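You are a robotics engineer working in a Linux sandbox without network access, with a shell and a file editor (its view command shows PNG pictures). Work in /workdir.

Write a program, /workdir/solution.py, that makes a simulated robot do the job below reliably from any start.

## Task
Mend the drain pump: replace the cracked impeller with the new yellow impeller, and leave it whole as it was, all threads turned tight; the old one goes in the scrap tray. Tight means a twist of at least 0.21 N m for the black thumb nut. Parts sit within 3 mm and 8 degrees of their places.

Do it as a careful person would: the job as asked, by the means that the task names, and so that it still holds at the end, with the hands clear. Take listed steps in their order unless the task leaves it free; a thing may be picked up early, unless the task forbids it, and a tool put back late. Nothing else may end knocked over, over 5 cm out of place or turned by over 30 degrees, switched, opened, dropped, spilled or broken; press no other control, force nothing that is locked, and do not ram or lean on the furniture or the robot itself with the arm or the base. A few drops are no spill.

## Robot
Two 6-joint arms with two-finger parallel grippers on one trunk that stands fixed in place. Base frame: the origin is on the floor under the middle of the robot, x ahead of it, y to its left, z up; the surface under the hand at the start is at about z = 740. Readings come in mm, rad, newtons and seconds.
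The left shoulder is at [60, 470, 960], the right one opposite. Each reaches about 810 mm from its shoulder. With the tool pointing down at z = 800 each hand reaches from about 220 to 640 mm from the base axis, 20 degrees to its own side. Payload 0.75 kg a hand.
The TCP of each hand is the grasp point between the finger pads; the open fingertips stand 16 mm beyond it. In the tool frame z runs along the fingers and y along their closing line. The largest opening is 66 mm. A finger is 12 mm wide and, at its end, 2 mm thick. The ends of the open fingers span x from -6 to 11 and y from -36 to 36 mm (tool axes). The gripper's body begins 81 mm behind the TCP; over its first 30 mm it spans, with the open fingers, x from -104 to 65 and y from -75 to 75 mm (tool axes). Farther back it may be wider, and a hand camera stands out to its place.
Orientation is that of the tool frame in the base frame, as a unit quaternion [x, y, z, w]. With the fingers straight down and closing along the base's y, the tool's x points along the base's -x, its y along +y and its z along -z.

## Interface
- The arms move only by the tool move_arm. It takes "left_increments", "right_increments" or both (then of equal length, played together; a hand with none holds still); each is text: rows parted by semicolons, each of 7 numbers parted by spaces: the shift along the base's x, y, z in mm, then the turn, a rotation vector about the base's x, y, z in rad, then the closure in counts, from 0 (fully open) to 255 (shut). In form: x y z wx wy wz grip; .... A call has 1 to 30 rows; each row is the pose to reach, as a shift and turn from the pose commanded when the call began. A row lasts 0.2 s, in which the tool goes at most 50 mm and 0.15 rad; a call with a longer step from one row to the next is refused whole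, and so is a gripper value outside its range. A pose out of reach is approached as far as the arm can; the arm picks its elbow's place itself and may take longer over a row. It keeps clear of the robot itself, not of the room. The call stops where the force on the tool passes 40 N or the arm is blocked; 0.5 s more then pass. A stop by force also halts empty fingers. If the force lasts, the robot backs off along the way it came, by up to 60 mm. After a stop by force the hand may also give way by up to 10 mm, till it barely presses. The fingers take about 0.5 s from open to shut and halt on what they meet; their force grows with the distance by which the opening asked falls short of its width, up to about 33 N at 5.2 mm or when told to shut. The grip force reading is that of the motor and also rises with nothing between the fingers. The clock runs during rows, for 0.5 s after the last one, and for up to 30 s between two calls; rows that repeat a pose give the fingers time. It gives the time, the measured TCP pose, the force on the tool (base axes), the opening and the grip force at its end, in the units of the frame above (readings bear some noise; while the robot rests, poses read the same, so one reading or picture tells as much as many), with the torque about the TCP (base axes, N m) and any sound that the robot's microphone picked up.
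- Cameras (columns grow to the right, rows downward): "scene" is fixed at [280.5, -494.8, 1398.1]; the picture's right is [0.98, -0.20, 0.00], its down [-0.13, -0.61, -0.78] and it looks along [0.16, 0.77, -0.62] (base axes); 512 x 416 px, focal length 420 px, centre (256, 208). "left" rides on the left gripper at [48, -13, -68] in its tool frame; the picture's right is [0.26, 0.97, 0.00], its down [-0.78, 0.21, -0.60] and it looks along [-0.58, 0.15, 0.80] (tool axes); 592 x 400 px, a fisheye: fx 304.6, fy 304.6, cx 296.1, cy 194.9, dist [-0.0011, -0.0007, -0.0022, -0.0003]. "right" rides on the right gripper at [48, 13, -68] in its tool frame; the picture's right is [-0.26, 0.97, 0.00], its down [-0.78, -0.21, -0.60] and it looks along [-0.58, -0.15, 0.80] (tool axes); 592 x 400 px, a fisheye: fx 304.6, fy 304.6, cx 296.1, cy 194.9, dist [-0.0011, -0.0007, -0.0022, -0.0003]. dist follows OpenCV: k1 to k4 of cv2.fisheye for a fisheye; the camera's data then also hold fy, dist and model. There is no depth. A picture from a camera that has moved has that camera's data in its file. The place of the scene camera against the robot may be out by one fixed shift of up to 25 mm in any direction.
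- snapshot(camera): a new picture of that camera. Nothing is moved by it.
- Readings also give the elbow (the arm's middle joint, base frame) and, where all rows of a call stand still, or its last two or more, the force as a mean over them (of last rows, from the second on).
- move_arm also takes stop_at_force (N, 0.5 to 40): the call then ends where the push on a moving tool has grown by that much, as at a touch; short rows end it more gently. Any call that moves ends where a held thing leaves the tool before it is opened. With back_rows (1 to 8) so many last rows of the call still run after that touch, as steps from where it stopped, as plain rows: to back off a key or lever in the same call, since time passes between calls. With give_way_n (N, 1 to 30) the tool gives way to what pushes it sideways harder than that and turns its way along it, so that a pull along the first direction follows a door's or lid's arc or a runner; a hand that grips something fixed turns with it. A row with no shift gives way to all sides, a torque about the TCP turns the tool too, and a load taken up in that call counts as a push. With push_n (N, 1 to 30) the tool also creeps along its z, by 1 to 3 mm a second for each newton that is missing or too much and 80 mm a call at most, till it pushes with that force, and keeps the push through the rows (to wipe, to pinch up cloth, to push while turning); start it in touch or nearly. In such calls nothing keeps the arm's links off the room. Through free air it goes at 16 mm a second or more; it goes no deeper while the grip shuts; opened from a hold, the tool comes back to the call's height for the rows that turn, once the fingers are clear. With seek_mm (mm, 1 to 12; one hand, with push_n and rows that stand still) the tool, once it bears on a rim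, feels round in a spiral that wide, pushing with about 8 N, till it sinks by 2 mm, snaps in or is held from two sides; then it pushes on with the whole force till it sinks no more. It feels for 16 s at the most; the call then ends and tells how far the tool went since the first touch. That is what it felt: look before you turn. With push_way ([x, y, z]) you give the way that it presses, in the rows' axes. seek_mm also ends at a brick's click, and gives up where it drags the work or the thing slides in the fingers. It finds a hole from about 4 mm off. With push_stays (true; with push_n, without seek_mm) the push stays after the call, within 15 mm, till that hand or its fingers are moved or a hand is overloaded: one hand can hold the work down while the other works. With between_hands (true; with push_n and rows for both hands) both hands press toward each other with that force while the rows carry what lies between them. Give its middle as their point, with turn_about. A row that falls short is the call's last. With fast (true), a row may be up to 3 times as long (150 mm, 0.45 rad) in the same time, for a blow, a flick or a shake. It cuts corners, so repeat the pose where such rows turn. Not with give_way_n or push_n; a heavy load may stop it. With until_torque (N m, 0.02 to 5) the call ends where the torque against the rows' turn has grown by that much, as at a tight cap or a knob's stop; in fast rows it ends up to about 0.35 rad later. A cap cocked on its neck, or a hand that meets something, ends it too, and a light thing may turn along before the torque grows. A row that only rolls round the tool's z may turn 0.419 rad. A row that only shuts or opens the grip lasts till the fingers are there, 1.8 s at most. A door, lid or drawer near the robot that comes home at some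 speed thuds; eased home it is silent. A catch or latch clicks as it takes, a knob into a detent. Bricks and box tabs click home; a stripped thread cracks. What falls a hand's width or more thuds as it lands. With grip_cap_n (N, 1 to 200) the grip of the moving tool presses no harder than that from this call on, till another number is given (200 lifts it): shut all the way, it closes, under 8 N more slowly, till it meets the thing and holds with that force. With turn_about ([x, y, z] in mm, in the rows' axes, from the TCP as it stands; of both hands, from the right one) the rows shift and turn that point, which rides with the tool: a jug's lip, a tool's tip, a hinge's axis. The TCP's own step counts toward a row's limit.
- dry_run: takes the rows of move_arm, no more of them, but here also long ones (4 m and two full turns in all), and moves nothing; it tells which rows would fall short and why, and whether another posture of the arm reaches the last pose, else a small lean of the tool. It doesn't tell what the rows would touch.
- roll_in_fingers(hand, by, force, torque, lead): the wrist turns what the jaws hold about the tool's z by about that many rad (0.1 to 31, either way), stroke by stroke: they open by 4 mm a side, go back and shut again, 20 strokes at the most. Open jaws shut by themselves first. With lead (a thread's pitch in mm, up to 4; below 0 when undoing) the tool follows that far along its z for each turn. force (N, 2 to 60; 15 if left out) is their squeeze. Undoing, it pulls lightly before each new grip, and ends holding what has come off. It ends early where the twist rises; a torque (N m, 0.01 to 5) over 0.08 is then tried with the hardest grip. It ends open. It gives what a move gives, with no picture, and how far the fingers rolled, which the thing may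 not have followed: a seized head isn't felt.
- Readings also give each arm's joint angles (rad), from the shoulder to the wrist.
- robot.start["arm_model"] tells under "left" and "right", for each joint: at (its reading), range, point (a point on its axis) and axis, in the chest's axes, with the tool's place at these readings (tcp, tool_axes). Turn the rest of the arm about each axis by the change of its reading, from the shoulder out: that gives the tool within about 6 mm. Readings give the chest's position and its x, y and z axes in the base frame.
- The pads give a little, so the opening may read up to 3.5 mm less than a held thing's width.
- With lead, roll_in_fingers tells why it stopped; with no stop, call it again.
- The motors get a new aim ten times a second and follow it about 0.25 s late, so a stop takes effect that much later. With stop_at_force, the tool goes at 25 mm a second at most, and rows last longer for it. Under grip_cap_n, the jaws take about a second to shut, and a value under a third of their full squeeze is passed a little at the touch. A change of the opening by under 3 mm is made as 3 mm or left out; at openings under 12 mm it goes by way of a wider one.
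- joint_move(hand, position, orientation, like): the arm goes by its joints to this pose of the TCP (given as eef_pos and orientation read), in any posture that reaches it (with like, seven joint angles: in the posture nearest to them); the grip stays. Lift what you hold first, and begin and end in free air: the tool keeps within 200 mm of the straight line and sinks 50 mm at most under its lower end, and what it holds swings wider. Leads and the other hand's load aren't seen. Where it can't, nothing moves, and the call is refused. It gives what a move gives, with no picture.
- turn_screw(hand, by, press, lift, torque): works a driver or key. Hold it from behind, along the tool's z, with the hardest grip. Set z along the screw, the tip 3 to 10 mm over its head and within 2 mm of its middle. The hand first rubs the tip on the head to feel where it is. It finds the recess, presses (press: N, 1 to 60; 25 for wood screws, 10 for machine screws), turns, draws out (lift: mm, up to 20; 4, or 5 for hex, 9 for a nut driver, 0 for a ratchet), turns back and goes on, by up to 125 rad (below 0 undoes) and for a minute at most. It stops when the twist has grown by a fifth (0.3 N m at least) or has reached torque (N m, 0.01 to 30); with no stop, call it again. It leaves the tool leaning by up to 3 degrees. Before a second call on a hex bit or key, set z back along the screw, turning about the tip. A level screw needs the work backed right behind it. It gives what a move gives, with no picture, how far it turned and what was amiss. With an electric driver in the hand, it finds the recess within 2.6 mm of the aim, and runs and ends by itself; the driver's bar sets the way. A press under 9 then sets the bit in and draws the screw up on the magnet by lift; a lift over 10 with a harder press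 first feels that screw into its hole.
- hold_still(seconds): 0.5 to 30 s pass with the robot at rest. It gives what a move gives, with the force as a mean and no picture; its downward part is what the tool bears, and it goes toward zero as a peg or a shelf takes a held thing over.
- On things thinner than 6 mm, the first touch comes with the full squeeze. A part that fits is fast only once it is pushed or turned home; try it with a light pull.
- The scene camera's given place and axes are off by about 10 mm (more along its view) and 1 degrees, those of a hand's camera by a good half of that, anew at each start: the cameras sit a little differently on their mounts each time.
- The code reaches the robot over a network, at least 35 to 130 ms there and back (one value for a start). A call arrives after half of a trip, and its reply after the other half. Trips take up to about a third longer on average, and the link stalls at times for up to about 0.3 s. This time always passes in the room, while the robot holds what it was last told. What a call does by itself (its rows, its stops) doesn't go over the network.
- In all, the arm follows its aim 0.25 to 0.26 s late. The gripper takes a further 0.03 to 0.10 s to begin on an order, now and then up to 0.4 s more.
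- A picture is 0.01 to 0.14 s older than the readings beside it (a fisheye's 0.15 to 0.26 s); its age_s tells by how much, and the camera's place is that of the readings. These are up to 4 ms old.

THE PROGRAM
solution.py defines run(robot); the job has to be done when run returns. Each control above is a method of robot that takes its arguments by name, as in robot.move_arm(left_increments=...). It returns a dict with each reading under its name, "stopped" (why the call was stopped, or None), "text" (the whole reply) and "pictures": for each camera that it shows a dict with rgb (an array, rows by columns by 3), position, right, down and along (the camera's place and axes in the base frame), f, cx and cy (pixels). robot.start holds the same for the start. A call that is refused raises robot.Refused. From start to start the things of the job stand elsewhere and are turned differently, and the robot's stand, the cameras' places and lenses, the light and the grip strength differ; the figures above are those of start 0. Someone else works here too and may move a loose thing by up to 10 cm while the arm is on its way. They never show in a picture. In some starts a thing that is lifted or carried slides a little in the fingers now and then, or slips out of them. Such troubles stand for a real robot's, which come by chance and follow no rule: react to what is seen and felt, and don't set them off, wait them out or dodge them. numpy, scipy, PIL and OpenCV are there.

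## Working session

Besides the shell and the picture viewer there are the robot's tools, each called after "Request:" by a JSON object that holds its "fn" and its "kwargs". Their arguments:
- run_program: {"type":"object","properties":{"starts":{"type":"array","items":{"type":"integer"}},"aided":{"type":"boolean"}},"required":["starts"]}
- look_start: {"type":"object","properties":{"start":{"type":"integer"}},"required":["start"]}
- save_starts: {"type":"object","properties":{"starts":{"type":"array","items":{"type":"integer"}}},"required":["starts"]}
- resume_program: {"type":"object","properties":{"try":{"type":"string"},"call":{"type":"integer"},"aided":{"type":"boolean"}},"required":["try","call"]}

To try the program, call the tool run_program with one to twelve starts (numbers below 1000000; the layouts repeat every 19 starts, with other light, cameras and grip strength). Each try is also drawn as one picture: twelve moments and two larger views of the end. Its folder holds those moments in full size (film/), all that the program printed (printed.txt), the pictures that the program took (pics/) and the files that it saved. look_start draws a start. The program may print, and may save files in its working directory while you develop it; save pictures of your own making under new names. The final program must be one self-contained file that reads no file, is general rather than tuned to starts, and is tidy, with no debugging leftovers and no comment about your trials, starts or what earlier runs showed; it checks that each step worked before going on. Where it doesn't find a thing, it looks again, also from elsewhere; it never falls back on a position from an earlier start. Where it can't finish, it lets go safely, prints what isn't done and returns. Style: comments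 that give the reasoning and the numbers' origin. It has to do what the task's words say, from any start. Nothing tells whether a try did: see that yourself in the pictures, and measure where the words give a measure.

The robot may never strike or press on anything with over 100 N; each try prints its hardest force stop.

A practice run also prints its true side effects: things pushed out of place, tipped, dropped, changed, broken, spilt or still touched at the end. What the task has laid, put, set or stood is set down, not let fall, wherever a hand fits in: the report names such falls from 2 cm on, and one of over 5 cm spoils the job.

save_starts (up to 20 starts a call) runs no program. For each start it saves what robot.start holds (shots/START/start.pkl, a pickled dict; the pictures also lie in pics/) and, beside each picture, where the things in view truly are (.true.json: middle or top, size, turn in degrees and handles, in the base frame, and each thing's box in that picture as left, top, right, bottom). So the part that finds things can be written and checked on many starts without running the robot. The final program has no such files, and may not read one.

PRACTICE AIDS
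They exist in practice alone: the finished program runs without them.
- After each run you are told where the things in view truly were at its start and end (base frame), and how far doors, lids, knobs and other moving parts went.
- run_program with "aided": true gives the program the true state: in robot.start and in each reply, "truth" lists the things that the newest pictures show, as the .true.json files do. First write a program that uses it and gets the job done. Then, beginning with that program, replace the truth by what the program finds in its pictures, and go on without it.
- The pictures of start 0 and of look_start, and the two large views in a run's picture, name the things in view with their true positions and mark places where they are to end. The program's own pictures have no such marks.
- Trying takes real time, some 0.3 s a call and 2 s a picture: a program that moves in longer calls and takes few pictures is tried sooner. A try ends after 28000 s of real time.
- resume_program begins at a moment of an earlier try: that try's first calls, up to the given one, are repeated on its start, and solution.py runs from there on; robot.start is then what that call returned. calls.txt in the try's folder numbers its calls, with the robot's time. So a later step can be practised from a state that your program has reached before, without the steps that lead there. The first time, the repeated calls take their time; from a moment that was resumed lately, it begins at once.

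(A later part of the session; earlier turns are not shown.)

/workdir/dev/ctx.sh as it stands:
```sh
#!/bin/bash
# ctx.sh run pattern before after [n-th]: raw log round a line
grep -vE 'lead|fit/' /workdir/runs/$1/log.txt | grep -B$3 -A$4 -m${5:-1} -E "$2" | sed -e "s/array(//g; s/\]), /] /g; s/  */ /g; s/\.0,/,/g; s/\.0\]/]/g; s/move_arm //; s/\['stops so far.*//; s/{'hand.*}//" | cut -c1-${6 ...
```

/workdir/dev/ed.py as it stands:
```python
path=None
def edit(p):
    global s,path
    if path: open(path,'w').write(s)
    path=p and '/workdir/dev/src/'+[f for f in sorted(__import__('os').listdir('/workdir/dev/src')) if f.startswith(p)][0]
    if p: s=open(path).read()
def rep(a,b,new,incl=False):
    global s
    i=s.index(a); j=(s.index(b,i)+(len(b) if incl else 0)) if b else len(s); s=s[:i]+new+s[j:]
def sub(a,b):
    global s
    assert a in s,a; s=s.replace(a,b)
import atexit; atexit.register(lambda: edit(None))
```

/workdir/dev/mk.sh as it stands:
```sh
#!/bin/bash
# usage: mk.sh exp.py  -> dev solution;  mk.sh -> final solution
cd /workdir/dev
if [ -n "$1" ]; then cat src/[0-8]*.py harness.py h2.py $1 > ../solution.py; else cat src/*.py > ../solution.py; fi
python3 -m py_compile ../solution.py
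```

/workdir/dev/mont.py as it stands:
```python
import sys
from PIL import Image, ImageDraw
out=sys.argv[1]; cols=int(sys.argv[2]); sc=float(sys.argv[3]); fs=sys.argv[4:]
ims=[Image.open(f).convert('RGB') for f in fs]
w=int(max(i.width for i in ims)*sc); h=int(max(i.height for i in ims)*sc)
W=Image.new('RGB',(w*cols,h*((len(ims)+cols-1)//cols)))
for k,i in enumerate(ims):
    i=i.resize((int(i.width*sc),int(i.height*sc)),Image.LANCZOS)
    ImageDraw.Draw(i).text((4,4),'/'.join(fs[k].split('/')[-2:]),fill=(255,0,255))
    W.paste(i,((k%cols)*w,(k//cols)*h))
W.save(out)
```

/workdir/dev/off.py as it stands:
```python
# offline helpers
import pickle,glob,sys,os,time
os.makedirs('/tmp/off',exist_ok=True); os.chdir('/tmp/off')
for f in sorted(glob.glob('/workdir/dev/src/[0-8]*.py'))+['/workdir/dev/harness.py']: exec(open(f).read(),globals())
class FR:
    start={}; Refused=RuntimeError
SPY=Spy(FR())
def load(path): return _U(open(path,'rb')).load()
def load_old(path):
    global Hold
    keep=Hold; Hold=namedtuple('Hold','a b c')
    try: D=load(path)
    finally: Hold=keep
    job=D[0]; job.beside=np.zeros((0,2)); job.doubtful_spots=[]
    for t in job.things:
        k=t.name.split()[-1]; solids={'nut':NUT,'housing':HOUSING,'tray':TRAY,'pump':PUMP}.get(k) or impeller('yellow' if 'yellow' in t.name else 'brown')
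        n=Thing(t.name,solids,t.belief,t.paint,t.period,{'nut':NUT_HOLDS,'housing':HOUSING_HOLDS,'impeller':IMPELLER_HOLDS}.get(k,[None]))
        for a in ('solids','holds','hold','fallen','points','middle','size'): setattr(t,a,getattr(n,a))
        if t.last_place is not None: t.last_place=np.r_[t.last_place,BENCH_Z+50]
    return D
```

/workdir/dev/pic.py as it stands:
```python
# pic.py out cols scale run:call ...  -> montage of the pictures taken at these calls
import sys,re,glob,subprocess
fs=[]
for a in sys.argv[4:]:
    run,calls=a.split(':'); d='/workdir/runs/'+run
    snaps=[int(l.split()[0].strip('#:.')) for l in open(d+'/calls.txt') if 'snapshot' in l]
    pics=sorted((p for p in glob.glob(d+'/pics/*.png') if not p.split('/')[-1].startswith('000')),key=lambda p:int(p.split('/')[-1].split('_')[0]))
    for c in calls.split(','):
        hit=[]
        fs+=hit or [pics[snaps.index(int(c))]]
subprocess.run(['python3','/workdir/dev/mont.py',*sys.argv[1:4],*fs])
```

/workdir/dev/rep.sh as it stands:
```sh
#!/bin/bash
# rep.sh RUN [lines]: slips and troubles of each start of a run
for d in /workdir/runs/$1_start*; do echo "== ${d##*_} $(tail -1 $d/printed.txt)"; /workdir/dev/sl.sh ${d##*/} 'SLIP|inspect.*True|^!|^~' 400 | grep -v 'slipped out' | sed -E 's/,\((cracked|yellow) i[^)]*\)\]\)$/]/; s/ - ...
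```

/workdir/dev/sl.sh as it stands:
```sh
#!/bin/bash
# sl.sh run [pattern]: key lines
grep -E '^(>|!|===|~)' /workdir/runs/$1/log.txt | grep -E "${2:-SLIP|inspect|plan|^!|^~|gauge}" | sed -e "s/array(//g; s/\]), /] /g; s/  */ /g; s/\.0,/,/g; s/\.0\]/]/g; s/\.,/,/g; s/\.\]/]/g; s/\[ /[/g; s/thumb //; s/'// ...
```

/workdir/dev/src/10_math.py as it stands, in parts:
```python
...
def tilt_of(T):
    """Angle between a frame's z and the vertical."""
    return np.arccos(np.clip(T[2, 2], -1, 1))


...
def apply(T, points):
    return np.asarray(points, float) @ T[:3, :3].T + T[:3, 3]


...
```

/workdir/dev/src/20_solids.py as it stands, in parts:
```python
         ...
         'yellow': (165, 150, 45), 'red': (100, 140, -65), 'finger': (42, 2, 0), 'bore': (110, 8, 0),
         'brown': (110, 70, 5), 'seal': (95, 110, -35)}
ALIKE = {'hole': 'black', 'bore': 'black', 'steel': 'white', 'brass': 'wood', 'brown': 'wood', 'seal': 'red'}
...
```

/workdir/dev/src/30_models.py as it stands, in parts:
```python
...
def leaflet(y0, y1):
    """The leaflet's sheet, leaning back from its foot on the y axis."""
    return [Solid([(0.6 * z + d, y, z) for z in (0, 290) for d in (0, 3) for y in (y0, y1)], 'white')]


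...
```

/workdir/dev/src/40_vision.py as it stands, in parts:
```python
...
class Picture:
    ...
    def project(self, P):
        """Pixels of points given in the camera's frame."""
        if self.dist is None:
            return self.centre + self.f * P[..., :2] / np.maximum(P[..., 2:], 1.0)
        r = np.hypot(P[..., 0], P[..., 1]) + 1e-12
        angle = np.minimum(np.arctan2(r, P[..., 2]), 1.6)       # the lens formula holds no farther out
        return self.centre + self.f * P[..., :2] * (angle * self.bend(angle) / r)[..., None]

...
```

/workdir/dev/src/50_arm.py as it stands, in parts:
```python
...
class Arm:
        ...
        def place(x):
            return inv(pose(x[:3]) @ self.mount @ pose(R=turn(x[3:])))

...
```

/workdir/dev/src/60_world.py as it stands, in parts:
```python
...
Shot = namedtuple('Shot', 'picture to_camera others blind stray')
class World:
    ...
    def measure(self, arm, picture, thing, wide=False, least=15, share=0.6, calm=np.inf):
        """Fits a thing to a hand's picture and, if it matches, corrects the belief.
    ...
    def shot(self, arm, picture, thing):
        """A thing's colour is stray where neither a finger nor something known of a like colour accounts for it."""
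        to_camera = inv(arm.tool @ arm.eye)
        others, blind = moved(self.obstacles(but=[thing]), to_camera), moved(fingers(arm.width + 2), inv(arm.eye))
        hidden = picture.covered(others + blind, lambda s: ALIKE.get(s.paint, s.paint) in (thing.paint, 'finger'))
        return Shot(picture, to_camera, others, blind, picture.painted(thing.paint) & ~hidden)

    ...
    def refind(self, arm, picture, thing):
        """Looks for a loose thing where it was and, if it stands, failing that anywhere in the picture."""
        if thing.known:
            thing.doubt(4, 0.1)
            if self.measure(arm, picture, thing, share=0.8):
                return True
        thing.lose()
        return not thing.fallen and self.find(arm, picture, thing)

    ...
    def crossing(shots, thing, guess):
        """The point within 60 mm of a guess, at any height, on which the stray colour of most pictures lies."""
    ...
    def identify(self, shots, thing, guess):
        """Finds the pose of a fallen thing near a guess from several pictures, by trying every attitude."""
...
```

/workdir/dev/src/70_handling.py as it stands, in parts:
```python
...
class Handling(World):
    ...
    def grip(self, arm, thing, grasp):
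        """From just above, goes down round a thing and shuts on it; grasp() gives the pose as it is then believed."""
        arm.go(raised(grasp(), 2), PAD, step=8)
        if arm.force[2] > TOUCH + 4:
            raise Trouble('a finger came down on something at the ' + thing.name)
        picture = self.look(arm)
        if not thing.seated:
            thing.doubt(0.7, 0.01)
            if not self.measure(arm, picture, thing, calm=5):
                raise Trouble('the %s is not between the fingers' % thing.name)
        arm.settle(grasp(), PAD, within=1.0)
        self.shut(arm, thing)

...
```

```bash
cd /workdir/dev && ./rep.sh 041 9 | grep -v 'nowhere' | cut -c1-125; for s in 15 18; do ./sl.sh 041_start$s 'inspect cracked' 400 | sed -E 's/\(yellow i[^)]*\),//' | cut -c1-120 | head -5; done
```

```text
== start12 done 716
> SLIP first nut [-13. 117. 158]
> #122 (9) inspect first nut ([505,306,746] ([502,306,752] 41),[(black thu,[497,307,751],-27,42),(black thu,[478,96,856],-90,
> SLIP pump housing [-40. 67. 162]
> #239 (9) inspect pump housing ([440,305,759] ([439,302,759] 0),[(pump hous,[444,313,768],-39,0)])
> SLIP second nut [-12. -54. 138]
> #611 (9) inspect second nut ([511,76,746] ([481,96,864] 5),[(black thu,[478,204,856],12,0),(black thu,[478,96,862],173,0)])
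== start14 done 581
> SLIP first nut [-2. 184. 157]
> #96 (9) inspect first nut ([480,333,746] ([477,332,750] 0),[(black thu,[486,334,748],47,0),(black thu,[478,96,856],-90,0)])
> SLIP second nut [-13. -54. 131]
> #159 (9) inspect second nut ([503,73,746] ([468,92,864] 2),[(black thu,[486,334,748],47,0),(black thu,[478,96,862],26,0)])
== start15 done 1256
> SLIP second nut [-11. -56. 151]
> #161 (10) inspect second nut ([433,-26,746] ([436,-28,747] 176),[(black thu,[479,324,748],37,0),(black thu,[441,-22,748],-1
! #176 326s in grip left second nut : the second thumb nut is not between the fingers
> #231 (10) inspect second nut ([346,210,746] ([342,209,754] 89),[(black thu,[479,324,748],37,0),(black thu,[345,214,754],-45
> #263 (10) inspect second nut ([346,210,746] ([342,209,754] 89),[(black thu,[479,324,748],37,0),(black thu,[345,214,754],-45
> #292 (10) inspect second nut ([346,211,746] ([342,210,754] 89),[(black thu,[479,324,748],37,0),(black thu,[345,214,754],-45
> SLIP cracked impeller [10. -7. 139]
== start16 done 642
> SLIP second nut [-12. -55. 139]
> #148 (9) inspect second nut ([591,82,746] ([594,78,747] 175),[(black thu,[476,380,748],60,0),(black thu,[602,87,748],-132,1
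> #199 (9) inspect second nut ([603,359,746] ([599,360,755] 91),[(black thu,[476,380,748],60,0),(black thu,[602,370,754],13,9
> SLIP second nut [-14. -55. 145]
> #537 (9) inspect second nut ([510,123,746] ([472,140,863] 2),[(black thu,[478,254,856],-155,0),(black thu,[478,146,862],171
== start17 done 652
> SLIP pump housing [1. 1. 154]
> #309 (9) inspect pump housing ([565,251,759] ([545,252,838] 0),[(pump hous,[557,250,846],-90,0)])
> SLIP second nut [-14. -54. 138]
> #476 (9) inspect second nut ([381,26,746] ([379,27,747] 175),[(black thu,[528,304,856],-173,0),(black thu,[377,28,748],-169
> #492 (9) inspect second nut ([393,20,746] ([379,27,746] 177),[(black thu,[528,304,856],-173,0),(black thu,[377,28,748],-169
> #529 (9) inspect second nut ([375,213,746] ([372,212,754] 90),[(black thu,[528,304,856],-173,0),(black thu,[371,211,754],-1
== start18 FAILED 795
> SLIP cracked impeller [11. -7. 150]
> #385 (9) inspect cracked impeller -> False ([609,57,750] False,[(cracked i,[613,61,754],-93,0)])
> #394 (9) inspect cracked impeller -> False ([501,137,818] False,[(yellow im,[513,7,754],0,0)])
> #417 (9) inspect cracked impeller -> False ([467,122,750] False,[(cracked i,[613,61,754],-93,0)])
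> #457 (9) inspect cracked impeller -> False ([609,58,750] False,[(cracked i,[613,61,754],-93,0)])
> #466 (9) inspect cracked impeller -> False ([501,137,818] False,[(yellow im,[513,7,754],0,0)])
> #240 (9) inspect cracked impeller -> False ([620,95,750] False,[(cracked i,[625,107,754],-161,0)])
> #249 (9) inspect cracked impeller -> False ([550,132,818] False,[(yellow im,[396,127,754],163,0)])
> #303 (9) inspect cracked impeller -> False ([625,101,750] False,[(cracked i,[625,107,754],-161,0)])
> #312 (9) inspect cracked impeller -> False ([550,132,818] False,[(cracked i,[625,107,754],-161,0)])
> #366 (9) inspect cracked impeller -> False ([624,102,750] False,[(cracked i,[625,107,754],-161,0)])
```

```bash
cd /workdir/dev && cat > t19.py <<'EOF'
exec(open('/workdir/dev/off.py').read())
from PIL import Image
os.environ['NOFIT']='1'
rows=[]
for f in sys.argv[1:]:
    job,sh,thing,guess,truth=load('/workdir/runs/'+f+'.pkl')
    shots=[Shot(Picture(s[0]),*s[1:]) for s in sh]
    p,vote=job.crossing(shots,thing,guess); 
    t0=time.time(); ok=job.identify(shots,thing,guess)
    print(f,p,round(vote,2),ok,thing.known and (thing.place.round(),round(np.degrees(tilt_of(thing.pose)))),'%.0fs'%(time.time()-t0))
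    ims=[]
    for s in shots:
        im=((s.picture.data['rgb']/255)**0.7*255).astype(np.uint8); e=s.stray.astype(np.uint8); e=cv2.dilate(e,np.ones((3,3)))-e
        im[e>0]=(255,0,255); u=s.picture.project(apply(s.to_camera,p)).round().astype(int); cv2.circle(im,tuple(u),3,(0,255,0),-1)
        ims.append(cv2.resize(im,None,fx=.75,fy=.75,interpolation=cv2.INTER_AREA))
    rows.append(np.hstack(ims))
Image.fromarray(np.vstack(rows)).save('/tmp/m.png')
EOF
python3 t19.py 041_start15/ids/0385 041_start18/ids/0240; grep -E 'share' /tmp/off/log.txt | cut -c18- | tr '\n' ';' | cut -c1-700
```

```text
041_start15/ids/0385 [668.63  80.94 777.  ] 0.82 False False 3s
041_start18/ids/0240 [668.39  99.13 793.  ] 0.84 False False 3s
share 0.24 n 32 surprise 1.3;share 0.23 n 18 surprise 1.6;share 0.31 n 27 surprise 1.2;share 0.27 n 26 surprise 1.1;share 0.26 n 20 surprise 1.4;share 0.40 n 27 surprise 1.4;share 0.30 n 30 surprise 0.9;share 0.30 n 23 surprise 1.3;share 0.27 n 34 surprise 1.0;share 0.27 n 33 surprise 0.9;share 0.24 n 34 surprise 1.1;share 0.36 n 54 surprise 1.5;share 0.28 n 36 surprise 1.0;share 0.34 n 51 surprise 1.2;share 0.24 n 33 surprise 0.8;share 0.32 n 54 surprise 1.2;
```

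View /tmp/m.png

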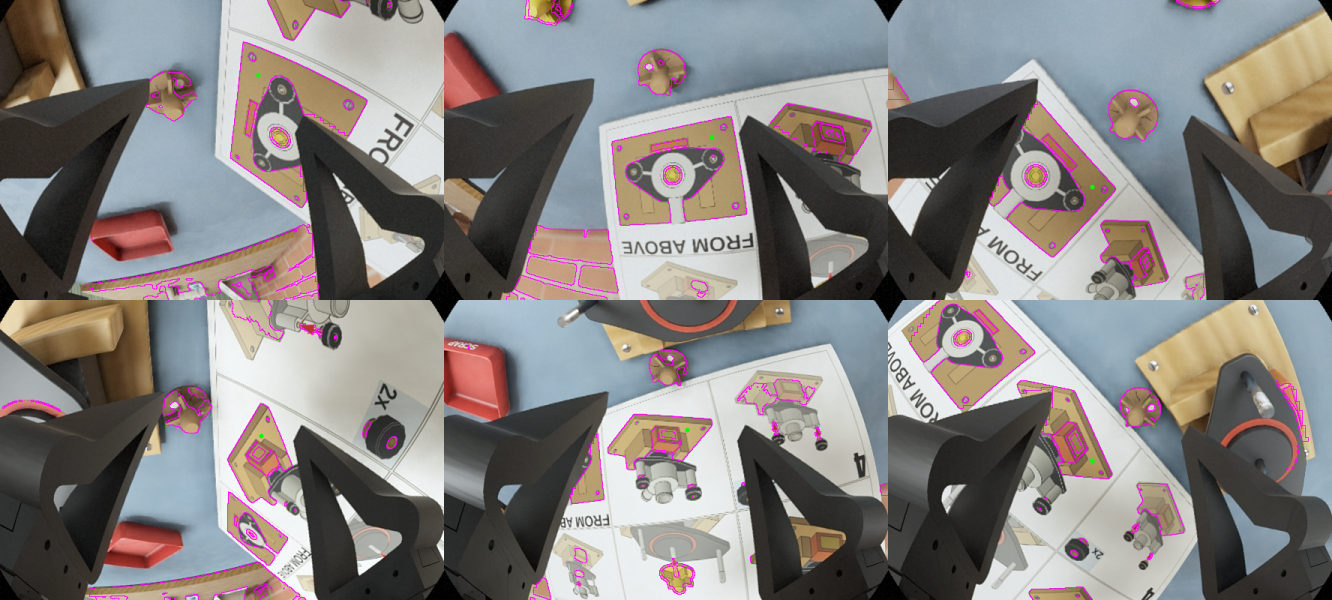

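```bash
cd /workdir/dev && python3 - <<'EOF'
exec(open('ed.py').read())
edit('20')
sub("""'brown': (110, 70, 5), 'seal': (95, 110, -35)}""","""'brown': (110, 70, 5), 'seal': (95, 110, -35), 'print': (200, 5, 1)}""")
edit('30')
sub("for y in (y0, y1)], 'white')]","for y in (y0, y1)], 'print')]")
edit('60')
sub('''"""A thing's colour is stray where neither a finger nor something known of a like colour accounts for it."""''','''"""A thing's colour is stray where neither a finger, the leaflet nor something of a like colour accounts for it."""''')
sub("in (thing.paint, 'finger'))","in (thing.paint, 'finger', 'print'))")
EOF
./sl.sh 041_start15 'plan|refind|^!|lower|seek|put_down|inspect.*True' 400 | awk '/#161/{f=1} /#330/{f=0} f' | sed -E 's/\(black thu,\[479[^)]*\),//' | cut -c1-130 | head -32
```

```text
> #161 (10) inspect second nut -> True ([433,-26,746] ([436,-28,747] 176),[(black thu,[441,-22,748],-14,180)])
> #161 (25) seek second nut -> 
> #164 (0) refind left second nut -> True ([435.9,-28.7,758.1] -101,[(black thu,[441,-22,748],-14,180)])
> plan left cost 15.4 hold 0 lean 43 inhand 135 [1.1 0.9 1.3 -1.1 0.5 -1.7] 0.3s
> plan right cost 15.1 hold 0 lean 43 inhand 135 [1.1 1.1 1. -0.8 1.2 -1.1] 0.2s
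> #169 (0) refind left second nut -> True ([435.7,-28.9,759. ] -100,[(black thu,[441,-22,748],-14,180)])
> plan left cost 15.5 hold 0 lean 43 inhand 139 [1.1 1.1 0.9 -0.9 1.1 -1.6] 0.2s
> plan right cost 15.2 hold 0 lean 43 inhand 137 [1.1 1.1 1. -0.8 1.2 -1.1] 0.1s
> #173 (0) refind left second nut -> True ([435.6,-28.6,758.5] -99,[(black thu,[441,-22,748],-14,180)])
> plan left cost 15.3 hold 0 lean 43 inhand 138 [1.1 1.1 0.9 -0.9 1.1 -1.5] 0.2s
> plan right cost 15.1 hold 0 lean 43 inhand 137 [1.1 1.1 1. -0.8 1.2 -1.2] 0.1s
! #176 326s in grip left second nut : the second thumb nut is not between the fingers
> #182 (0) refind left second nut -> True ([435.9,-28.4,758.3] -99,[(black thu,[441,-22,748],-14,180)])
> plan left cost 15.3 hold 0 lean 43 inhand 137 [1.1 1.1 0.9 -0.9 1.1 -1.5] 0.2s
> plan right cost 15.1 hold 0 lean 43 inhand 136 [1.1 1.1 1. -0.8 1.2 -1.2] 0.1s
> #186 (0) refind left second nut -> True ([435.2,-28.3,759.6] -100,[(black thu,[441,-22,748],-14,180)])
> plan left cost 15.3 hold 0 lean 43 inhand 138 [1.1 1.1 1. -0.9 1. -1.5] 0.2s
> plan right cost 15.2 hold 0 lean 43 inhand 138 [1.1 1.1 0.9 -0.8 1.2 -1.2] 0.2s
> #206 (7) lower left 740.0 -> 
> #206 (11) put_down left -> 
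> #231 (10) inspect second nut -> True ([346,210,746] ([342,209,754] 89),[(black thu,[345,214,754],-45,90)])
> #231 (25) seek second nut -> 
> #234 (0) refind left second nut -> True ([349.5,216.7,754.3] -164,[(black thu,[345,214,754],-45,90)])
> plan left cost 6.2 hold 0 lean 45 inhand 45 [1.1 0.8 1.7 -0.7 1.2 -1. ] 0.1s
> #238 (0) refind left second nut -> False [(black thu,[345,214,754],-45,90)]
> #263 (10) inspect second nut -> True ([346,210,746] ([342,209,754] 89),[(black thu,[345,214,754],-45,90)])
> #263 (25) seek second nut -> 
> plan left cost 6.3 hold 0 lean 45 inhand 46 [1.1 0.8 1.7 -0.7 1.2 -1. ] 0.1s
> #267 (0) refind left second nut -> False [(black thu,[345,214,754],-45,90)]
> #292 (10) inspect second nut -> True ([346,211,746] ([342,210,754] 89),[(black thu,[345,214,754],-45,90)])
> #292 (25) seek second nut -> 
> plan left cost 6.2 hold 0 lean 45 inhand 46 [1.1 0.8 1.7 -0.7 1.3 -1. ] 0.1s
```

```bash
cd /workdir/runs/041_start15 && grep -E 'fit/(0176|0238|0267|0296)' log.txt | cut -c9-; python3 - <<'EOF'
from PIL import Image
import glob
fs=[sorted(glob.glob('fit/0176*'))[-1],sorted(glob.glob('fit/0238*'))[1],sorted(glob.glob('fit/0296*'))[-1]]
W=Image.new('RGB',(1200,340))
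for k,f in enumerate(fs): W.paste(Image.open(f).crop((400,60,800,400) if k else (400,200,800,540)),(400*k,0))
W.save('/tmp/m.png')
EOF
```

```text
0176_057 share 0.80 n 41 surprise 1.3
0176_058 share 0.48 n 35 surprise 0.8
0176_059 share 0.47 n 34 surprise 0.8
0238_094 share 0.91 n 77 surprise 2.5
0238_095 share 0.65 n 34 surprise 0.3
0238_096 share 0.65 n 34 surprise 0.3
0267_118 share 0.92 n 79 surprise 2.0
0267_119 share 0.62 n 33 surprise 0.5
0267_120 share 0.62 n 33 surprise 0.5
0296_142 share 0.93 n 79 surprise 1.6
0296_143 share 0.63 n 33 surprise 0.3
```

View /tmp/m.png

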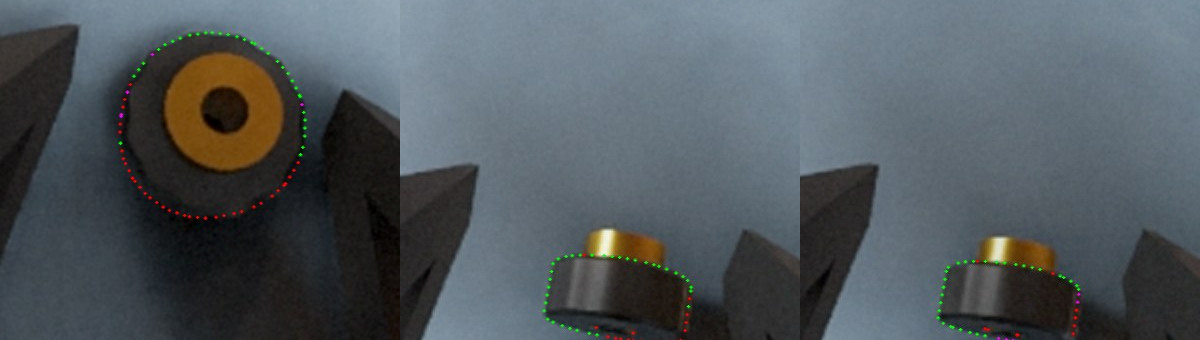

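```bash
cd /workdir/dev && python3 - <<'EOF'
exec(open('ed.py').read())
edit('60')
sub('''            if self.measure(arm, picture, thing, share=0.8):
''','''            # A wrongly turned part matches in part; a nut can't be, and much of it merges with its shadow.
            if self.measure(arm, picture, thing, share=0.8 if thing.period else 0.6):
''')
edit('70')
sub("if not self.measure(arm, picture, thing, calm=5):","if not self.measure(arm, picture, thing, share=0.45, calm=5):")
EOF
./mk.sh slips2.py
```

```text
(no output)
```

Request:
{"fn": "run_program", "kwargs": {"starts": [18,15,1,10,20,21,22], "aided": true}}

```text
start 18: the program ran to its end; ended at 398 s after 248 calls; force stops 0; side effects: drain worn was dropped, not set down; picture: runs/042_start18/film.png
truly, at the start (base frame, mm): yellow impeller middle [396.0, 127.0, 754.0], turned 163.0 degrees; pump housing middle [556.0, 150.0, 846.0], turned -90.0 degrees; black thumb nut middle [528.0, 204.0, 856.0], turned -90.0 degrees; black thumb nut middle [528.0, 96.0, 856.0], turned -90.0 degrees; drain scrap top [526.0, -148.0, 744.0], turned -130.0 degrees; scrap tray middle [526.0, -148.0, 755.0], turned -130.0 degrees
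truly, at the end (base frame, mm): yellow impeller middle [396.0, 127.0, 754.0], turned 163.0 degrees; black thumb nut middle [531.0, 323.0, 748.0], turned 45.0 degrees; black thumb nut middle [384.0, 249.0, 748.0], turned -69.0 degrees; cracked impeller middle [612.0, 20.0, 753.0], turned 155.0 degrees; drain scrap top [526.0, -148.0, 744.0], turned -130.0 degrees; scrap tray middle [526.0, -148.0, 755.0], turned -130.0 degrees
Trouble: the cracked impeller slipped out of the fingers
Trouble: the place is out of reach
Trouble: the place is out of reach
Trouble: the place is out of reach
Trouble: the place is out of reach
Trouble: the place is out of reach
Trouble: the place is out of reach
Trouble: the place is out of reach
Trouble: the place is out of reach
Trouble: the place is out of reach
NOT DONE scrap the cracked impeller
FAILED 248

start 15: the program ran to its end; ended at 627 s after 361 calls; force stops 0; side effects: drain worn was dropped, not set down; picture: runs/042_start15/film.png
truly, at the start (base frame, mm): yellow impeller middle [513.0, 7.0, 754.0], turned 0.0 degrees; pump housing middle [506.0, 150.0, 846.0], turned -90.0 degrees; black thumb nut middle [478.0, 204.0, 856.0], turned -90.0 degrees; black thumb nut middle [478.0, 96.0, 856.0], turned -90.0 degrees; drain scrap top [510.0, -177.0, 744.0], turned -93.0 degrees; scrap tray middle [510.0, -177.0, 755.0], turned -93.0 degrees
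truly, at the end (base frame, mm): yellow impeller middle [513.0, 7.0, 754.0], turned 0.0 degrees; pump housing middle [342.0, 380.0, 768.0], turned -78.0 degrees; black thumb nut middle [480.0, 327.0, 748.0], turned 46.0 degrees; black thumb nut middle [325.0, 213.0, 748.0], turned -155.0 degrees; cracked impeller middle [598.0, -24.0, 753.0], turned -162.0 degrees; drain scrap top [510.0, -177.0, 744.0], turned -93.0 degrees; scrap tray middle [510.0, -177.0, 755.0], turned -93.0 degrees
Trouble: the second thumb nut slipped out of the fingers
Trouble: the cracked impeller slipped out of the fingers
Trouble: no hand gets at the cracked impeller
Trouble: no hand gets at the cracked impeller
Trouble: no hand gets at the cracked impeller
Trouble: no hand gets at the cracked impeller
Trouble: no hand gets at the cracked impeller
Trouble: no hand gets at the cracked impeller
Trouble: no hand gets at the cracked impeller
Trouble: no hand gets at the cracked impeller
Trouble: no hand gets at the cracked impeller
NOT DONE scrap the cracked impeller
FAILED 361

start 1: the program ran to its end; ended at 984 s after 539 calls; force stops 0; side effects: drain housing is still touched; picture: runs/042_start1/film.png
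truly, at the start (base frame, mm): yellow impeller middle [352.0, 189.0, 754.0], turned -167.0 degrees; pump housing middle [556.0, 200.0, 846.0], turned -90.0 degrees; black thumb nut middle [528.0, 254.0, 856.0], turned -90.0 degrees; black thumb nut middle [528.0, 146.0, 856.0], turned -90.0 degrees; drain scrap top [470.0, -30.0, 744.0], turned -167.0 degrees; scrap tray middle [470.0, -30.0, 755.0], turned -167.0 degrees
truly, at the end (base frame, mm): yellow impeller middle [352.0, 189.0, 754.0], turned -167.0 degrees; pump housing middle [292.0, 7.0, 933.0], turned -41.0 degrees; black thumb nut middle [533.0, 387.0, 748.0], turned 42.0 degrees; cracked impeller middle [540.0, 200.0, 836.0], turned -90.0 degrees; drain scrap top [470.0, -30.0, 744.0], turned -167.0 degrees; scrap tray middle [470.0, -30.0, 755.0], turned -167.0 degrees
Trouble: the second thumb nut slipped out of the fingers
Trouble: stopped in row 6 (left hand): the held thing left the tool; the commanded pose is now the measured one
Trouble: the pump housing slipped out of the fingers
Trouble: a pose was out of reach
Trouble: the pump housing is nowhere to be seen
Trouble: no bare place for the pump housing
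Trouble: no bare place for the pump housing
Trouble: no bare place for the pump housing
Trouble: no free place for the pump housing
Trouble: no free place for the pump housing
Trouble: no free place for the pump housing
Trouble: no free place for the pump housing
NOT DONE lift off the housing
Trouble: no free place for the pump housing
Trouble: no free place for the pump housing
Trouble: no free place for the pump housing
Trouble: no free place for the pump housing
Trouble: no free place for the pump housing
Trouble: no free place for the pump housing
Trouble: no free place for the pump housing
Trouble: no free place for the pump housing
Trouble: no free place for the pump housing
Trouble: no free place for the pump housing
FAILED 539

start 10: the program ran to its end; ended at 1149 s after 717 calls; force stops 0; side effects: none; picture: runs/042_start10/film.png
truly, at the start (base frame, mm): yellow impeller middle [656.0, 159.0, 754.0], turned -164.0 degrees; pump housing middle [556.0, 200.0, 846.0], turned -90.0 degrees; black thumb nut middle [528.0, 254.0, 856.0], turned -90.0 degrees; black thumb nut middle [528.0, 146.0, 856.0], turned -90.0 degrees; drain scrap top [540.0, -131.0, 744.0], turned -105.0 degrees; scrap tray middle [540.0, -131.0, 755.0], turned -105.0 degrees
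truly, at the end (base frame, mm): pump housing middle [557.0, 200.0, 846.0], turned -90.0 degrees; black thumb nut middle [528.0, 254.0, 856.0], turned -122.0 degrees; black thumb nut middle [528.0, 146.0, 856.0], turned 151.0 degrees; cracked impeller middle [543.0, -132.0, 758.0], turned -100.0 degrees; drain scrap top [540.0, -131.0, 744.0], turned -105.0 degrees; scrap tray middle [540.0, -131.0, 755.0], turned -105.0 degrees
Trouble: the first thumb nut slipped out of the fingers
Trouble: the first thumb nut slipped out of the fingers
done 717

start 20: the program ran to its end; ended at 889 s after 592 calls; force stops 1, the hardest at 43 N; side effects: none; picture: runs/042_start20/film.png
truly, at the start (base frame, mm): yellow impeller middle [352.0, 189.0, 754.0], turned -167.0 degrees; pump housing middle [556.0, 200.0, 846.0], turned -90.0 degrees; black thumb nut middle [528.0, 254.0, 856.0], turned -90.0 degrees; black thumb nut middle [528.0, 146.0, 856.0], turned -90.0 degrees; drain scrap top [470.0, -30.0, 744.0], turned -167.0 degrees; scrap tray middle [470.0, -30.0, 755.0], turned -167.0 degrees
truly, at the end (base frame, mm): pump housing middle [556.0, 200.0, 846.0], turned -90.0 degrees; black thumb nut middle [528.0, 254.0, 856.0], turned -166.0 degrees; black thumb nut middle [528.0, 146.0, 856.0], turned 178.0 degrees; cracked impeller middle [470.0, -30.0, 758.0], turned -155.0 degrees; drain scrap top [470.0, -30.0, 744.0], turned -167.0 degrees; scrap tray middle [470.0, -30.0, 755.0], turned -167.0 degrees
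Trouble: the first thumb nut slipped out of the fingers
done 592

start 21: the program ran to its end; ended at 2646 s after 1279 calls; force stops 0; side effects: drain nut0 on the floor; picture: runs/042_start21/film.png
truly, at the start (base frame, mm): yellow impeller middle [619.0, 124.0, 754.0], turned -129.0 degrees; pump housing middle [506.0, 200.0, 846.0], turned -90.0 degrees; black thumb nut middle [478.0, 254.0, 856.0], turned -90.0 degrees; black thumb nut middle [478.0, 146.0, 856.0], turned -90.0 degrees; drain scrap top [460.0, -163.0, 744.0], turned -117.0 degrees; scrap tray middle [460.0, -163.0, 755.0], turned -117.0 degrees
truly, at the end (base frame, mm): yellow impeller middle [619.0, 124.0, 754.0], turned -129.0 degrees; pump housing middle [506.0, 200.0, 846.0], turned -90.0 degrees; black thumb nut middle [478.0, 146.0, 856.0], turned -90.0 degrees; drain scrap top [460.0, -163.0, 744.0], turned -117.0 degrees; scrap tray middle [460.0, -163.0, 755.0], turned -117.0 degrees
Trouble: the first thumb nut slipped out of the fingers
Trouble: the first thumb nut is nowhere to be seen
Trouble: the first thumb nut is nowhere to be seen
Trouble: the place is out of reach
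Trouble: the place is out of reach
Trouble: the first thumb nut is nowhere to be seen
Trouble: the first thumb nut is nowhere to be seen
Trouble: the first thumb nut is nowhere to be seen
Trouble: the first thumb nut is nowhere to be seen
Trouble: the first thumb nut is nowhere to be seen
NOT DONE take off the first nut
FAILED 1279

start 22: the program ran to its end; ended at 969 s after 685 calls; force stops 2, the hardest at 40 N; side effects: none; picture: runs/042_start22/film.png
truly, at the start (base frame, mm): yellow impeller middle [355.0, 121.0, 754.0], turned 161.0 degrees; pump housing middle [506.0, 150.0, 846.0], turned -90.0 degrees; black thumb nut middle [478.0, 204.0, 856.0], turned -90.0 degrees; black thumb nut middle [478.0, 96.0, 856.0], turned -90.0 degrees; drain scrap top [402.0, -120.0, 744.0], turned 48.0 degrees; scrap tray middle [402.0, -120.0, 755.0], turned 48.0 degrees
truly, at the end (base frame, mm): pump housing middle [506.0, 151.0, 846.0], turned -90.0 degrees; black thumb nut middle [478.0, 204.0, 856.0], turned -172.0 degrees; black thumb nut middle [478.0, 96.0, 856.0], turned -159.0 degrees; cracked impeller middle [405.0, -117.0, 758.0], turned -121.0 degrees; drain scrap top [402.0, -120.0, 744.0], turned 48.0 degrees; scrap tray middle [402.0, -120.0, 755.0], turned 48.0 degrees
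Trouble: the yellow impeller stops 3 mm short of its seat
Trouble: the first thumb nut slipped out of the fingers
done 685
```

```bash
cd /workdir/dev; for s in 18 15 1 21; do echo "== $s"; ./sl.sh 042_start$s 'SLIP|inspect.*True|^!|^~|plan' 400 | awk '/SLIP/{f=1} f' | grep -v 'slipped out' | sed -E 's/\(yellow i[^)]*\),//; s/ -> True//' | cut -c1-125 | awk '!(/^!/ && seen[substr($0,index($0," in "))]++)' | tail -n +1 | grep -v 'plan.*cost 0' | head -16; done
```

```text
== 18
> SLIP cracked impeller [11. -8. 145]
~ #200 moved cracked impeller [614. 7. 759] 120.0 -> [612. 20. 753] 155.0 123 since 199
> #217 (9) inspect cracked impeller ([611,6,750] ([607,5,755] 124),[(cracked i,[612,20,753],155,123)])
! #221 353s in seek cracked impeller: the place is out of reach
== 15
> SLIP second nut [-70. -5. 156]
> #175 (9) inspect second nut ([329,138,746] ([331,136,747] 177),[(black thu,[480,327,748],46,0),(black thu,[333,139,748],162
> plan left cost 14.6 hold 0 lean 43 inhand 137 [1. 1.1 0.9 -0.2 1.9 -0.3] 0.2s
> plan right cost 15.5 hold 0 lean 43 inhand 136 [1.1 1. 1.2 0.8 0.3 2.2] 0.2s
> plan left cost 14.8 hold 0 lean 43 inhand 139 [1. 1.1 0.9 -0.2 1.9 -0.3] 0.2s
> plan right cost 15.7 hold 0 lean 43 inhand 139 [1. 1.1 1. 0.9 0.6 1.9] 0.2s
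> #226 (10) inspect second nut ([323,214,746] ([319,214,754] 89),[(black thu,[480,327,748],46,0),(black thu,[322,217,754],136
> plan left cost 6.8 hold 0 lean 40 inhand 51 [1.1 0.7 1.8 -0.6 1.2 -1. ] 0.2s
> plan left cost 6.7 hold 0 lean 42 inhand 48 [1.1 0.7 1.8 -0.7 1.2 -1. ] 0.2s
> SLIP cracked impeller [5. -4. 124]
> #315 (10) inspect cracked impeller ([601,-34,750] ([597,-34,756] 124),[(cracked i,[598,-24,753],-162,123)])
! #318 572s in pick cracked impeller: no hand gets at the cracked impeller
== 1
> SLIP second nut [-13. -54. 134]
> #186 (9) inspect second nut ([528,132,818] ([525,132,864] 3),[(black thu,[533,387,748],42,0),(black thu,[528,146,862],38,0)
! #210 386s in take_off second nut: stopped in row 6 (left hand): the held thing left the tool; the commanded pose is now the
> SLIP pump housing [1. 0. 142]
~ #258 moved pump housing [655. 210. 781] -89.0 -> [675. 218. 785] -91.0 90 since 257
! #316 584s in travel right : a pose was out of reach
! #398 763s in seek pump housing: the pump housing is nowhere to be seen
> #413 (9) inspect pump housing ([671,199,759] ([683,196,772] 90),[(pump hous,[675,218,785],-91,90)])
> plan left cost 6.2 hold 1 lean 46 inhand 44 [0.4 0.9 1.2 -0.6 0.4 0.9] 0.3s
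> #434 (9) inspect pump housing ([683,196,772] ([683,195,772] 90),[(pump hous,[675,218,785],-91,90)])
> plan left cost 6.3 hold 1 lean 47 inhand 44 [0.4 0.9 1.2 -0.6 0.4 0.9] 0.3s
> plan left cost 6.2 hold 1 lean 46 inhand 44 [0.4 0.9 1.2 -0.6 0.4 1. ] 0.3s
! #465 880s in put_down left : no bare place for the pump housing
! #513 951s in put_down left : no free place for the pump housing
== 21
> SLIP first nut [-10. 54. 149]
! #252 481s in seek first nut: the first thumb nut is nowhere to be seen
! #466 936s in travel right : the place is out of reach
```

```bash
cd /workdir/dev && ./ctx.sh 042_start22 '^! .*stops 3 mm' 34 0 1 150 | grep -v 'meas pump' | cut -c1-150 | head -30; echo; ./ctx.sh 042_start20 'stopped in' 5 1 1 170
```

```text
> #313 (2) look left -> ('yellow impeller', 'local', [ 2.5, -0.6, 30.1] [ 1., 1., -91.] 'rel', [0.8, 0.9, 3.2] [('yellow im', [490, 150, 837], 0, 0), 
 #314 474.5 l p[486.5, 152.3, 856.3] w13.6 g33.1 F[-2.8, 2.3, 0] T[0.07, -0.1, -0.05] 
 #315 475.9 l p[486.6, 152.2, 856.2] w13.6 g32.8 F[2.4, -2.3, 8.3] T[0.27, 0.11, -0.01] 
 #316 477.3 l p[486.6, 152.3, 856.2] w13.6 g33.4 F[-1.5, -1.2, 14] T[0.18, -0.12, 0.04] 
 #317 478.7 l p[486.7, 152.3, 856.1] w13.6 g33.0 F[3.8, -3.6, 19.8] T[0, 0.07, -0.01] 
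 #318 480.1 l p[486.8, 152.3, 855.9] w13.6 g33.0 F[4.3, -4.4, 29.2] T[0.26, 0.05, -0.02] 
 #319 481.5 l p[486.5, 152.3, 856.2] w13.6 g33.0 F[3.9, -2.2, 3.2] T[0.22, 0.14, 0.02] stopped in row 4 (left hand): the force on the tool passed its 
 #320 482.3 joint_move l  p[486.4, 152.3, 856.3] w13.6 g33.0 F[-2.7, 1.6, 0] T[0.04, -0.19, -0.02] 
> #320 (6) slide -2.0 32.0 -> False ([-2.7, 1.6, 0. ] [488. , 156.3, 855. ]))
 meas yellow impeller change [-0.07 -0.05 -0.01] [ 0.16 0.1 -0. ] at [491.68 156.56 825.04] [ 2.14 -1.18 -89.86] in hand [ 2.42 -0.68 30.09] [ 1.34 0.
> #322 (2) look left -> ('yellow impeller', 'local', [ 2.4, -0.7, 30.1] [ 1., 1., -91.] 'rel', [0.8, 1. , 3. ] [('yellow im', [490, 150, 837], 0, 0), 
 #323 485.0 l p[486.4, 152.3, 856.3] w13.6 g33.2 F[-2.4, 2.2, -0.2] T[0.06, -0.13, -0.01] 
 #324 486.4 l p[486.5, 152.3, 856.2] w13.6 g33.0 F[5.1, -4, 9.1] T[0.35, 0.13, 0.02] 
 #325 487.8 l p[486.6, 152.4, 856.1] w13.6 g32.7 F[4, -3.6, 16.5] T[0.37, 0.09, 0] 
 #326 489.2 l p[486.6, 152.4, 856] w13.6 g33.3 F[3, -1.7, 23] T[0.23, 0.01, -0.02] 
 #327 490.6 l p[486.6, 152.4, 855.9] w13.6 g33.2 F[-5.6, 3.2, 26.5] T[0.05, -0.26, -0.01] 
 #328 492.1 l p[486.6, 152.2, 855.7] w13.6 g32.6 F[1.6, -2, 36.9] T[0.14, -0.3, -0.06] 
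> #328 (5) slide -2.0 32.0 -> False ([ 2.47, -2.37, 36.13] [488.3, 156.2, 854.2]))
 meas yellow impeller change [-0.07 -0.01 0.07] [ 0.09 -0.02 -0.11] at [492.05 156.4 824.19] [ 2.37 -1.44 -89.88] in hand [ 2.35 -0.69 30.16] [ 1.43 0
> #330 (2) look left -> ('yellow impeller', 'local', [ 2.4, -0.7, 30.2] [ 1., 1., -91.] 'rel', [0.6, 0.6, 2.8] [('yellow im', [490, 150, 836], 0, 0), 
 #331 494.8 l p[486.1, 152.1, 856.1] w13.6 g32.7 F[-4.5, 2.4, -0.5] T[0, -0.21, -0.05] 
 #332 496.2 l p[486.3, 152.1, 856] w13.6 g32.7 F[3.3, -2, 8.7] T[0.28, 0.04, -0.01] 
 #333 497.6 l p[486.2, 152.2, 856] w13.6 g33.0 F[-2.1, 1.2, 11.8] T[-0.13, -0.31, -0.1] 
 #334 499.0 l p[486.3, 152.2, 855.9] w13.6 g32.4 F[4.9, -3.5, 19.2] T[0.12, 0.07, -0.03] 
 #335 500.4 l p[486.4, 152.3, 855.7] w13.6 g33.3 F[-1.4, 1.3, 27.8] T[-0.03, -0.31, -0.03] 
 #336 501.8 l p[486.3, 152.3, 855.6] w13.6 g33.1 F[-3.8, 2.6, 34.1] T[0.01, -0.25, -0.03] 
> #336 (5) slide -2.0 32.0 -> False ([-2.22, 0.86, 34.41] [487.5, 156. , 854.6]))
 meas yellow impeller change [-0.1 -0.06 -0.28] [ 0.14 0.14 -0.14] at [491.56 156.36 824.88] [ 3.2 -1.91 -89.98] in hand [ 2.25 -0.76 29.89] [ 1.42 1.
> #338 (2) look left -> ('yellow impeller', 'local', [ 2.2, -0.8, 29.9] [ 1., 1., -91.] 'rel', [1. , 0.8, 3.1] [('yellow im', [490, 150, 836], 0, 0), 
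 #339 504.5 l p[486.2, 152.3, 856] w13.6 g32.6 F[6.1, -4.6, 1.8] T[0.19, -0.03, -0.02] 

 #284 440.4 l p[540.8, 203, 860.2] w13.7 g33.5 F[0.8, -1.1, 9.1] T[0.02, 0.06, -0.02] 
 #285 441.8 l p[540.5, 203.1, 857.4] w13.7 g32.6 F[4.7, -1.8, 12.3] T[0, -0.01, -0.03] 
 #286 443.1 l p[540.6, 203.3, 855.2] w13.3 g33.2 F[-0.1, 0.6, 15.9] T[-0.11, -0.04, 0.03] 
 #287 444.5 l p[540.9, 203.2, 854.7] w13.3 g32.8 F[5.7, -2.4, 20.6] T[0.1, 0.14, -0.03] 
 #288 445.9 l p[540.7, 202.8, 854.5] w13.3 g32.8 F[1.7, -1.4, 29.4] T[-0.03, -0.1, -0.02] 
 #289 447.2 l p[540.5, 202.4, 854.3] w13.3 g33.1 F[-1.6, 0.4, 1.4] T[0, -0.11, -0.02] stopped in row 4 (left hand): the force on the tool passed its limit at 43 N (the re
 #290 448.0 joint_move l  p[540.4, 202.3, 854.3] w13.3 g32.7 F[5.2, -2.3, -0.1] T[0.1, 0.19, -0.01] 
```

```bash
cd /workdir/dev && ./ctx.sh 042_start1 '^! #210' 9 0 1 130 | grep -v 'meas pump'; ./ctx.sh 042_start1 '^! #316' 3 0 1 330 | grep '#31[45]'; ./ctx.sh 042_start1 '^! #465' 32 0 1 200 | grep -E 'look|meas pump h' | tail -4;  python3 pic.py /tmp/m.png 3 0.7 042_start1:$(grep snapshot ../runs/042_start1/calls.txt | awk '$1>=434 && $1<=455 {printf "%s,",$1}' | cut -d, -f1-6)
```

```text
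 #204 379.1 l p[533.2, 146.9, 878] w42.0 g0.0 F[13.5, -8.8, -0.1] T[-0.07, -0.03, 0.04] 
 #205 380.1 l p[528.8, 149.6, 876] w42.0 g0.1 F[14.3, -10.6, -0.3] T[0.08, -0.02, 0.02] 
 #206 381.1 l p[528.5, 149.7, 876] w42.0 g0.1 F[2.8, -2.4, -2.5] T[0.02, -0.09, 0.01] 
 #207 382.1 l p[529.8, 148.1, 875.9] w42.0 g0.0 F[7.8, -6.7, -1.3] T[0.11, 0.02, 0.04] 
> #207 (10) settle -> [ 0.2 0.6 -0.6]
 #208 383.1 l p[530.3, 148.6, 875.9] w26.6 g32.7 F[1.3, -2.5, -0.5] T[0.14, 0.07, 0.02] 
> #208 (14) grip left second thumb nut -> 
 #209 385.3 l p[541.5, 164.8, 877.1] w0.0 g24.5 F[-6.1, 5.1, -1] T[0.02, -0.05, 0.08] stopped in row 6 (left hand): the held thing
 #210 386.1 joint_move l  p[541.9, 164.7, 876.8] w0.0 g25.2 F[5.1, -3.1, 1.1] T[0.03, -0.03, 0.01] 
! #210 386s in take_off second thumb nut: stopped in row 6 (left hand): the held thing left the tool; the commanded pose is now th
> #314 (2) look right -> 
 #315 583.6 r p[174.8, -445.4, 904.6] w66.0 g0.1 F[3.9, 2.4, 1] T[0.02, -0.06, -0.08] ["right hand out of reach, approached as far as the arm can: row 14 (row 14: the arm would meet the robot's body; short by 6.0 mm and 0.087 rad)"]
 meas pump housing change [-0.07 0.02 0.02] [-0.03 0.01 -0.04] at [429.33 567.28 783.79] [-0.11 0.01 57.61] in hand [24.75 -0.25 54.91] [ -0.17 -44.25 -0.65]
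> #462 (2) look left -> ('pump housing', 'local', [24.7, -0.3, 54.9] [ -0., -44., -1.] 'rel', [-122.1, 379.6, -34.1] [('pump hous', [427, 592, 812], -31, 1)])
 meas pump housing change [-0.09 -0.01 -0.13] [-0.02 0.01 -0.12] at [413.61 506.32 783.65] [ 0.02 0.31 31.77] in hand [24.66 -0.26 54.78] [ -0.23 -44.24 -0.76]
> #465 (2) look left -> ('pump housing', 'local', [24.7, -0.3, 54.8] [ -0., -44., -1.] 'rel', [-135.8, 318.1, -34.1] [('pump hous', [418, 526, 812], -57, 0)])
```

View /tmp/m.png

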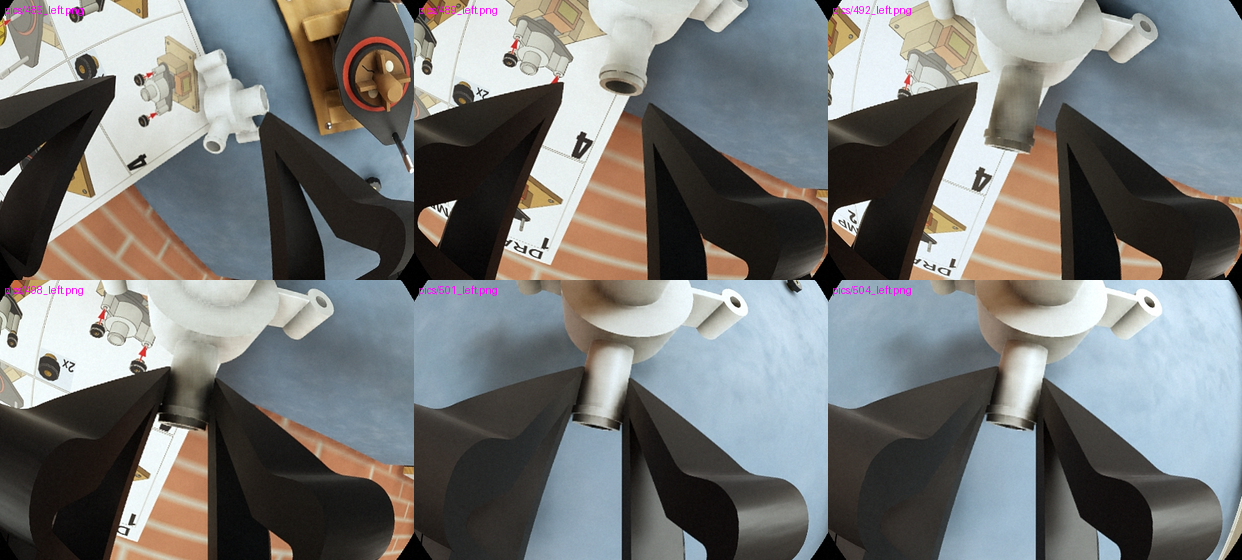

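```bash
cd /workdir/dev && awk '/^> #194 /{f=1} /^! #210/{f=0} f' ../runs/042_start1/log.txt | grep -vE 'fit/' | sed -E 's/ +/ /g; s/move_arm l//; s/array//g' | cut -c1-135 | grep -E '^ #|lead|meas second' | paste - - | cut -c1-220 | tail -17
```

```text
 #195 370.5  p[530.0, 149.8, 874.2] w42.0 g0.1 F[2.1, -1.0, 2.3] T[0.01, 0.07, -0.11] 	 lead [ 0.8 -0.1 5.8] dq [-2. -9. -2. 4. 2. 2.]
 #198 373.0  p[528.5, 149.7, 875.6] w42.0 g0.1 F[-5.4, 3.5, -2.0] T[0.03, -0.07, 0.02] 	 lead [ 3.8 -1.8 19.9] dq [ -2. -38. 7. 4. -13. 1.]
 #199 374.0  p[530.1, 148.0, 877.9] w42.0 g0.1 F[0.8, -0.7, -0.7] T[-0.04, 0.05, -0.02] 	 lead [ 3.4 -1. 17.6] dq [ -2. -38. 14. 1. -16. 0.]
 #200 375.0  p[531.2, 147.2, 876.9] w42.0 g0.0 F[10.7, -6.1, 1.4] T[0.03, 0.04, 0.06] 	 lead [ 2.5 0.9 16.5] dq [ -2. -41. 23. -6. -16. -1.]
 #201 376.0  p[527.6, 150.3, 875.8] w42.0 g0.1 F[9.9, -7.3, 0.5] T[-0.08, -0.02, 0.05] 	 lead [ 2.3 1.1 17.6] dq [ -3. -40. 17. -4. -9. -2.]
 #202 377.0  p[528.8, 150.0, 872.9] w42.0 g0.1 F[7.9, -6.9, -0.9] T[0.04, -0.03, 0.01] 	 lead [ 2.9 0.1 20.2] dq [ -3. -42. 12. -2. -9. -2.]
 #203 378.1  p[532.7, 147.3, 879.0] w42.0 g0.0 F[-3.0, 2.8, -3.1] T[0.02, -0.08, 0.02] 	 lead [ 4.3 -1.6 24.4] dq [ -3. -46. 7. 2. -14. -3.]
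 #204 379.1  p[533.2, 146.9, 878.0] w42.0 g0.0 F[13.5, -8.8, -0.1] T[-0.07, -0.03, 0.04] 	 lead [ 1.7 -0.2 22.4] dq [ -2. -47. 15. 3. -6. -4.]
 #205 380.1  p[528.8, 149.6, 876.0] w42.0 g0.1 F[14.3, -10.6, -0.3] T[0.08, -0.02, 0.02] 	 lead [ 2.3 -0.6 22.1] dq [ -3. -45. 11. 4. -6. -4.]
 #206 381.1  p[528.5, 149.7, 876.0] w42.0 g0.1 F[2.8, -2.4, -2.5] T[0.02, -0.09, 0.01] 	 lead [ 3.5 -1.4 22.1] dq [ -3. -46. 13. 3. -16. -3.]
 #207 382.1  p[529.8, 148.1, 875.9] w42.0 g0.0 F[7.8, -6.7, -1.3] T[0.11, 0.02, 0.04] 	 lead [ 3.4 -0.6 22.3] dq [ -3. -45. 12. 1. -12. -3.]
 #208 383.1  p[530.3, 148.6, 875.9] w26.6 g32.7 F[1.3, -2.5, -0.5] T[0.14, 0.07, 0.02] 	 lead [ 4.3 -2.6 18.3] dq [ -1. -30. -4. 0. -10. -3.]
 #209 385.3  p[541.5, 164.8, 877.1] w0.0 g24.5 F[-6.1, 5.1, -1.0] T[0.02, -0.05, 0.08] stopped in row 6 (left hand): the held thing lef	 #210 386.1 joint_move l {'hand': 'left', 'position': [545.0265865669674, 164.064148
 lead [ -7.3 -18.7 18.3] dq [ 30. -30. -3. 12. -7. 3643.]	
```

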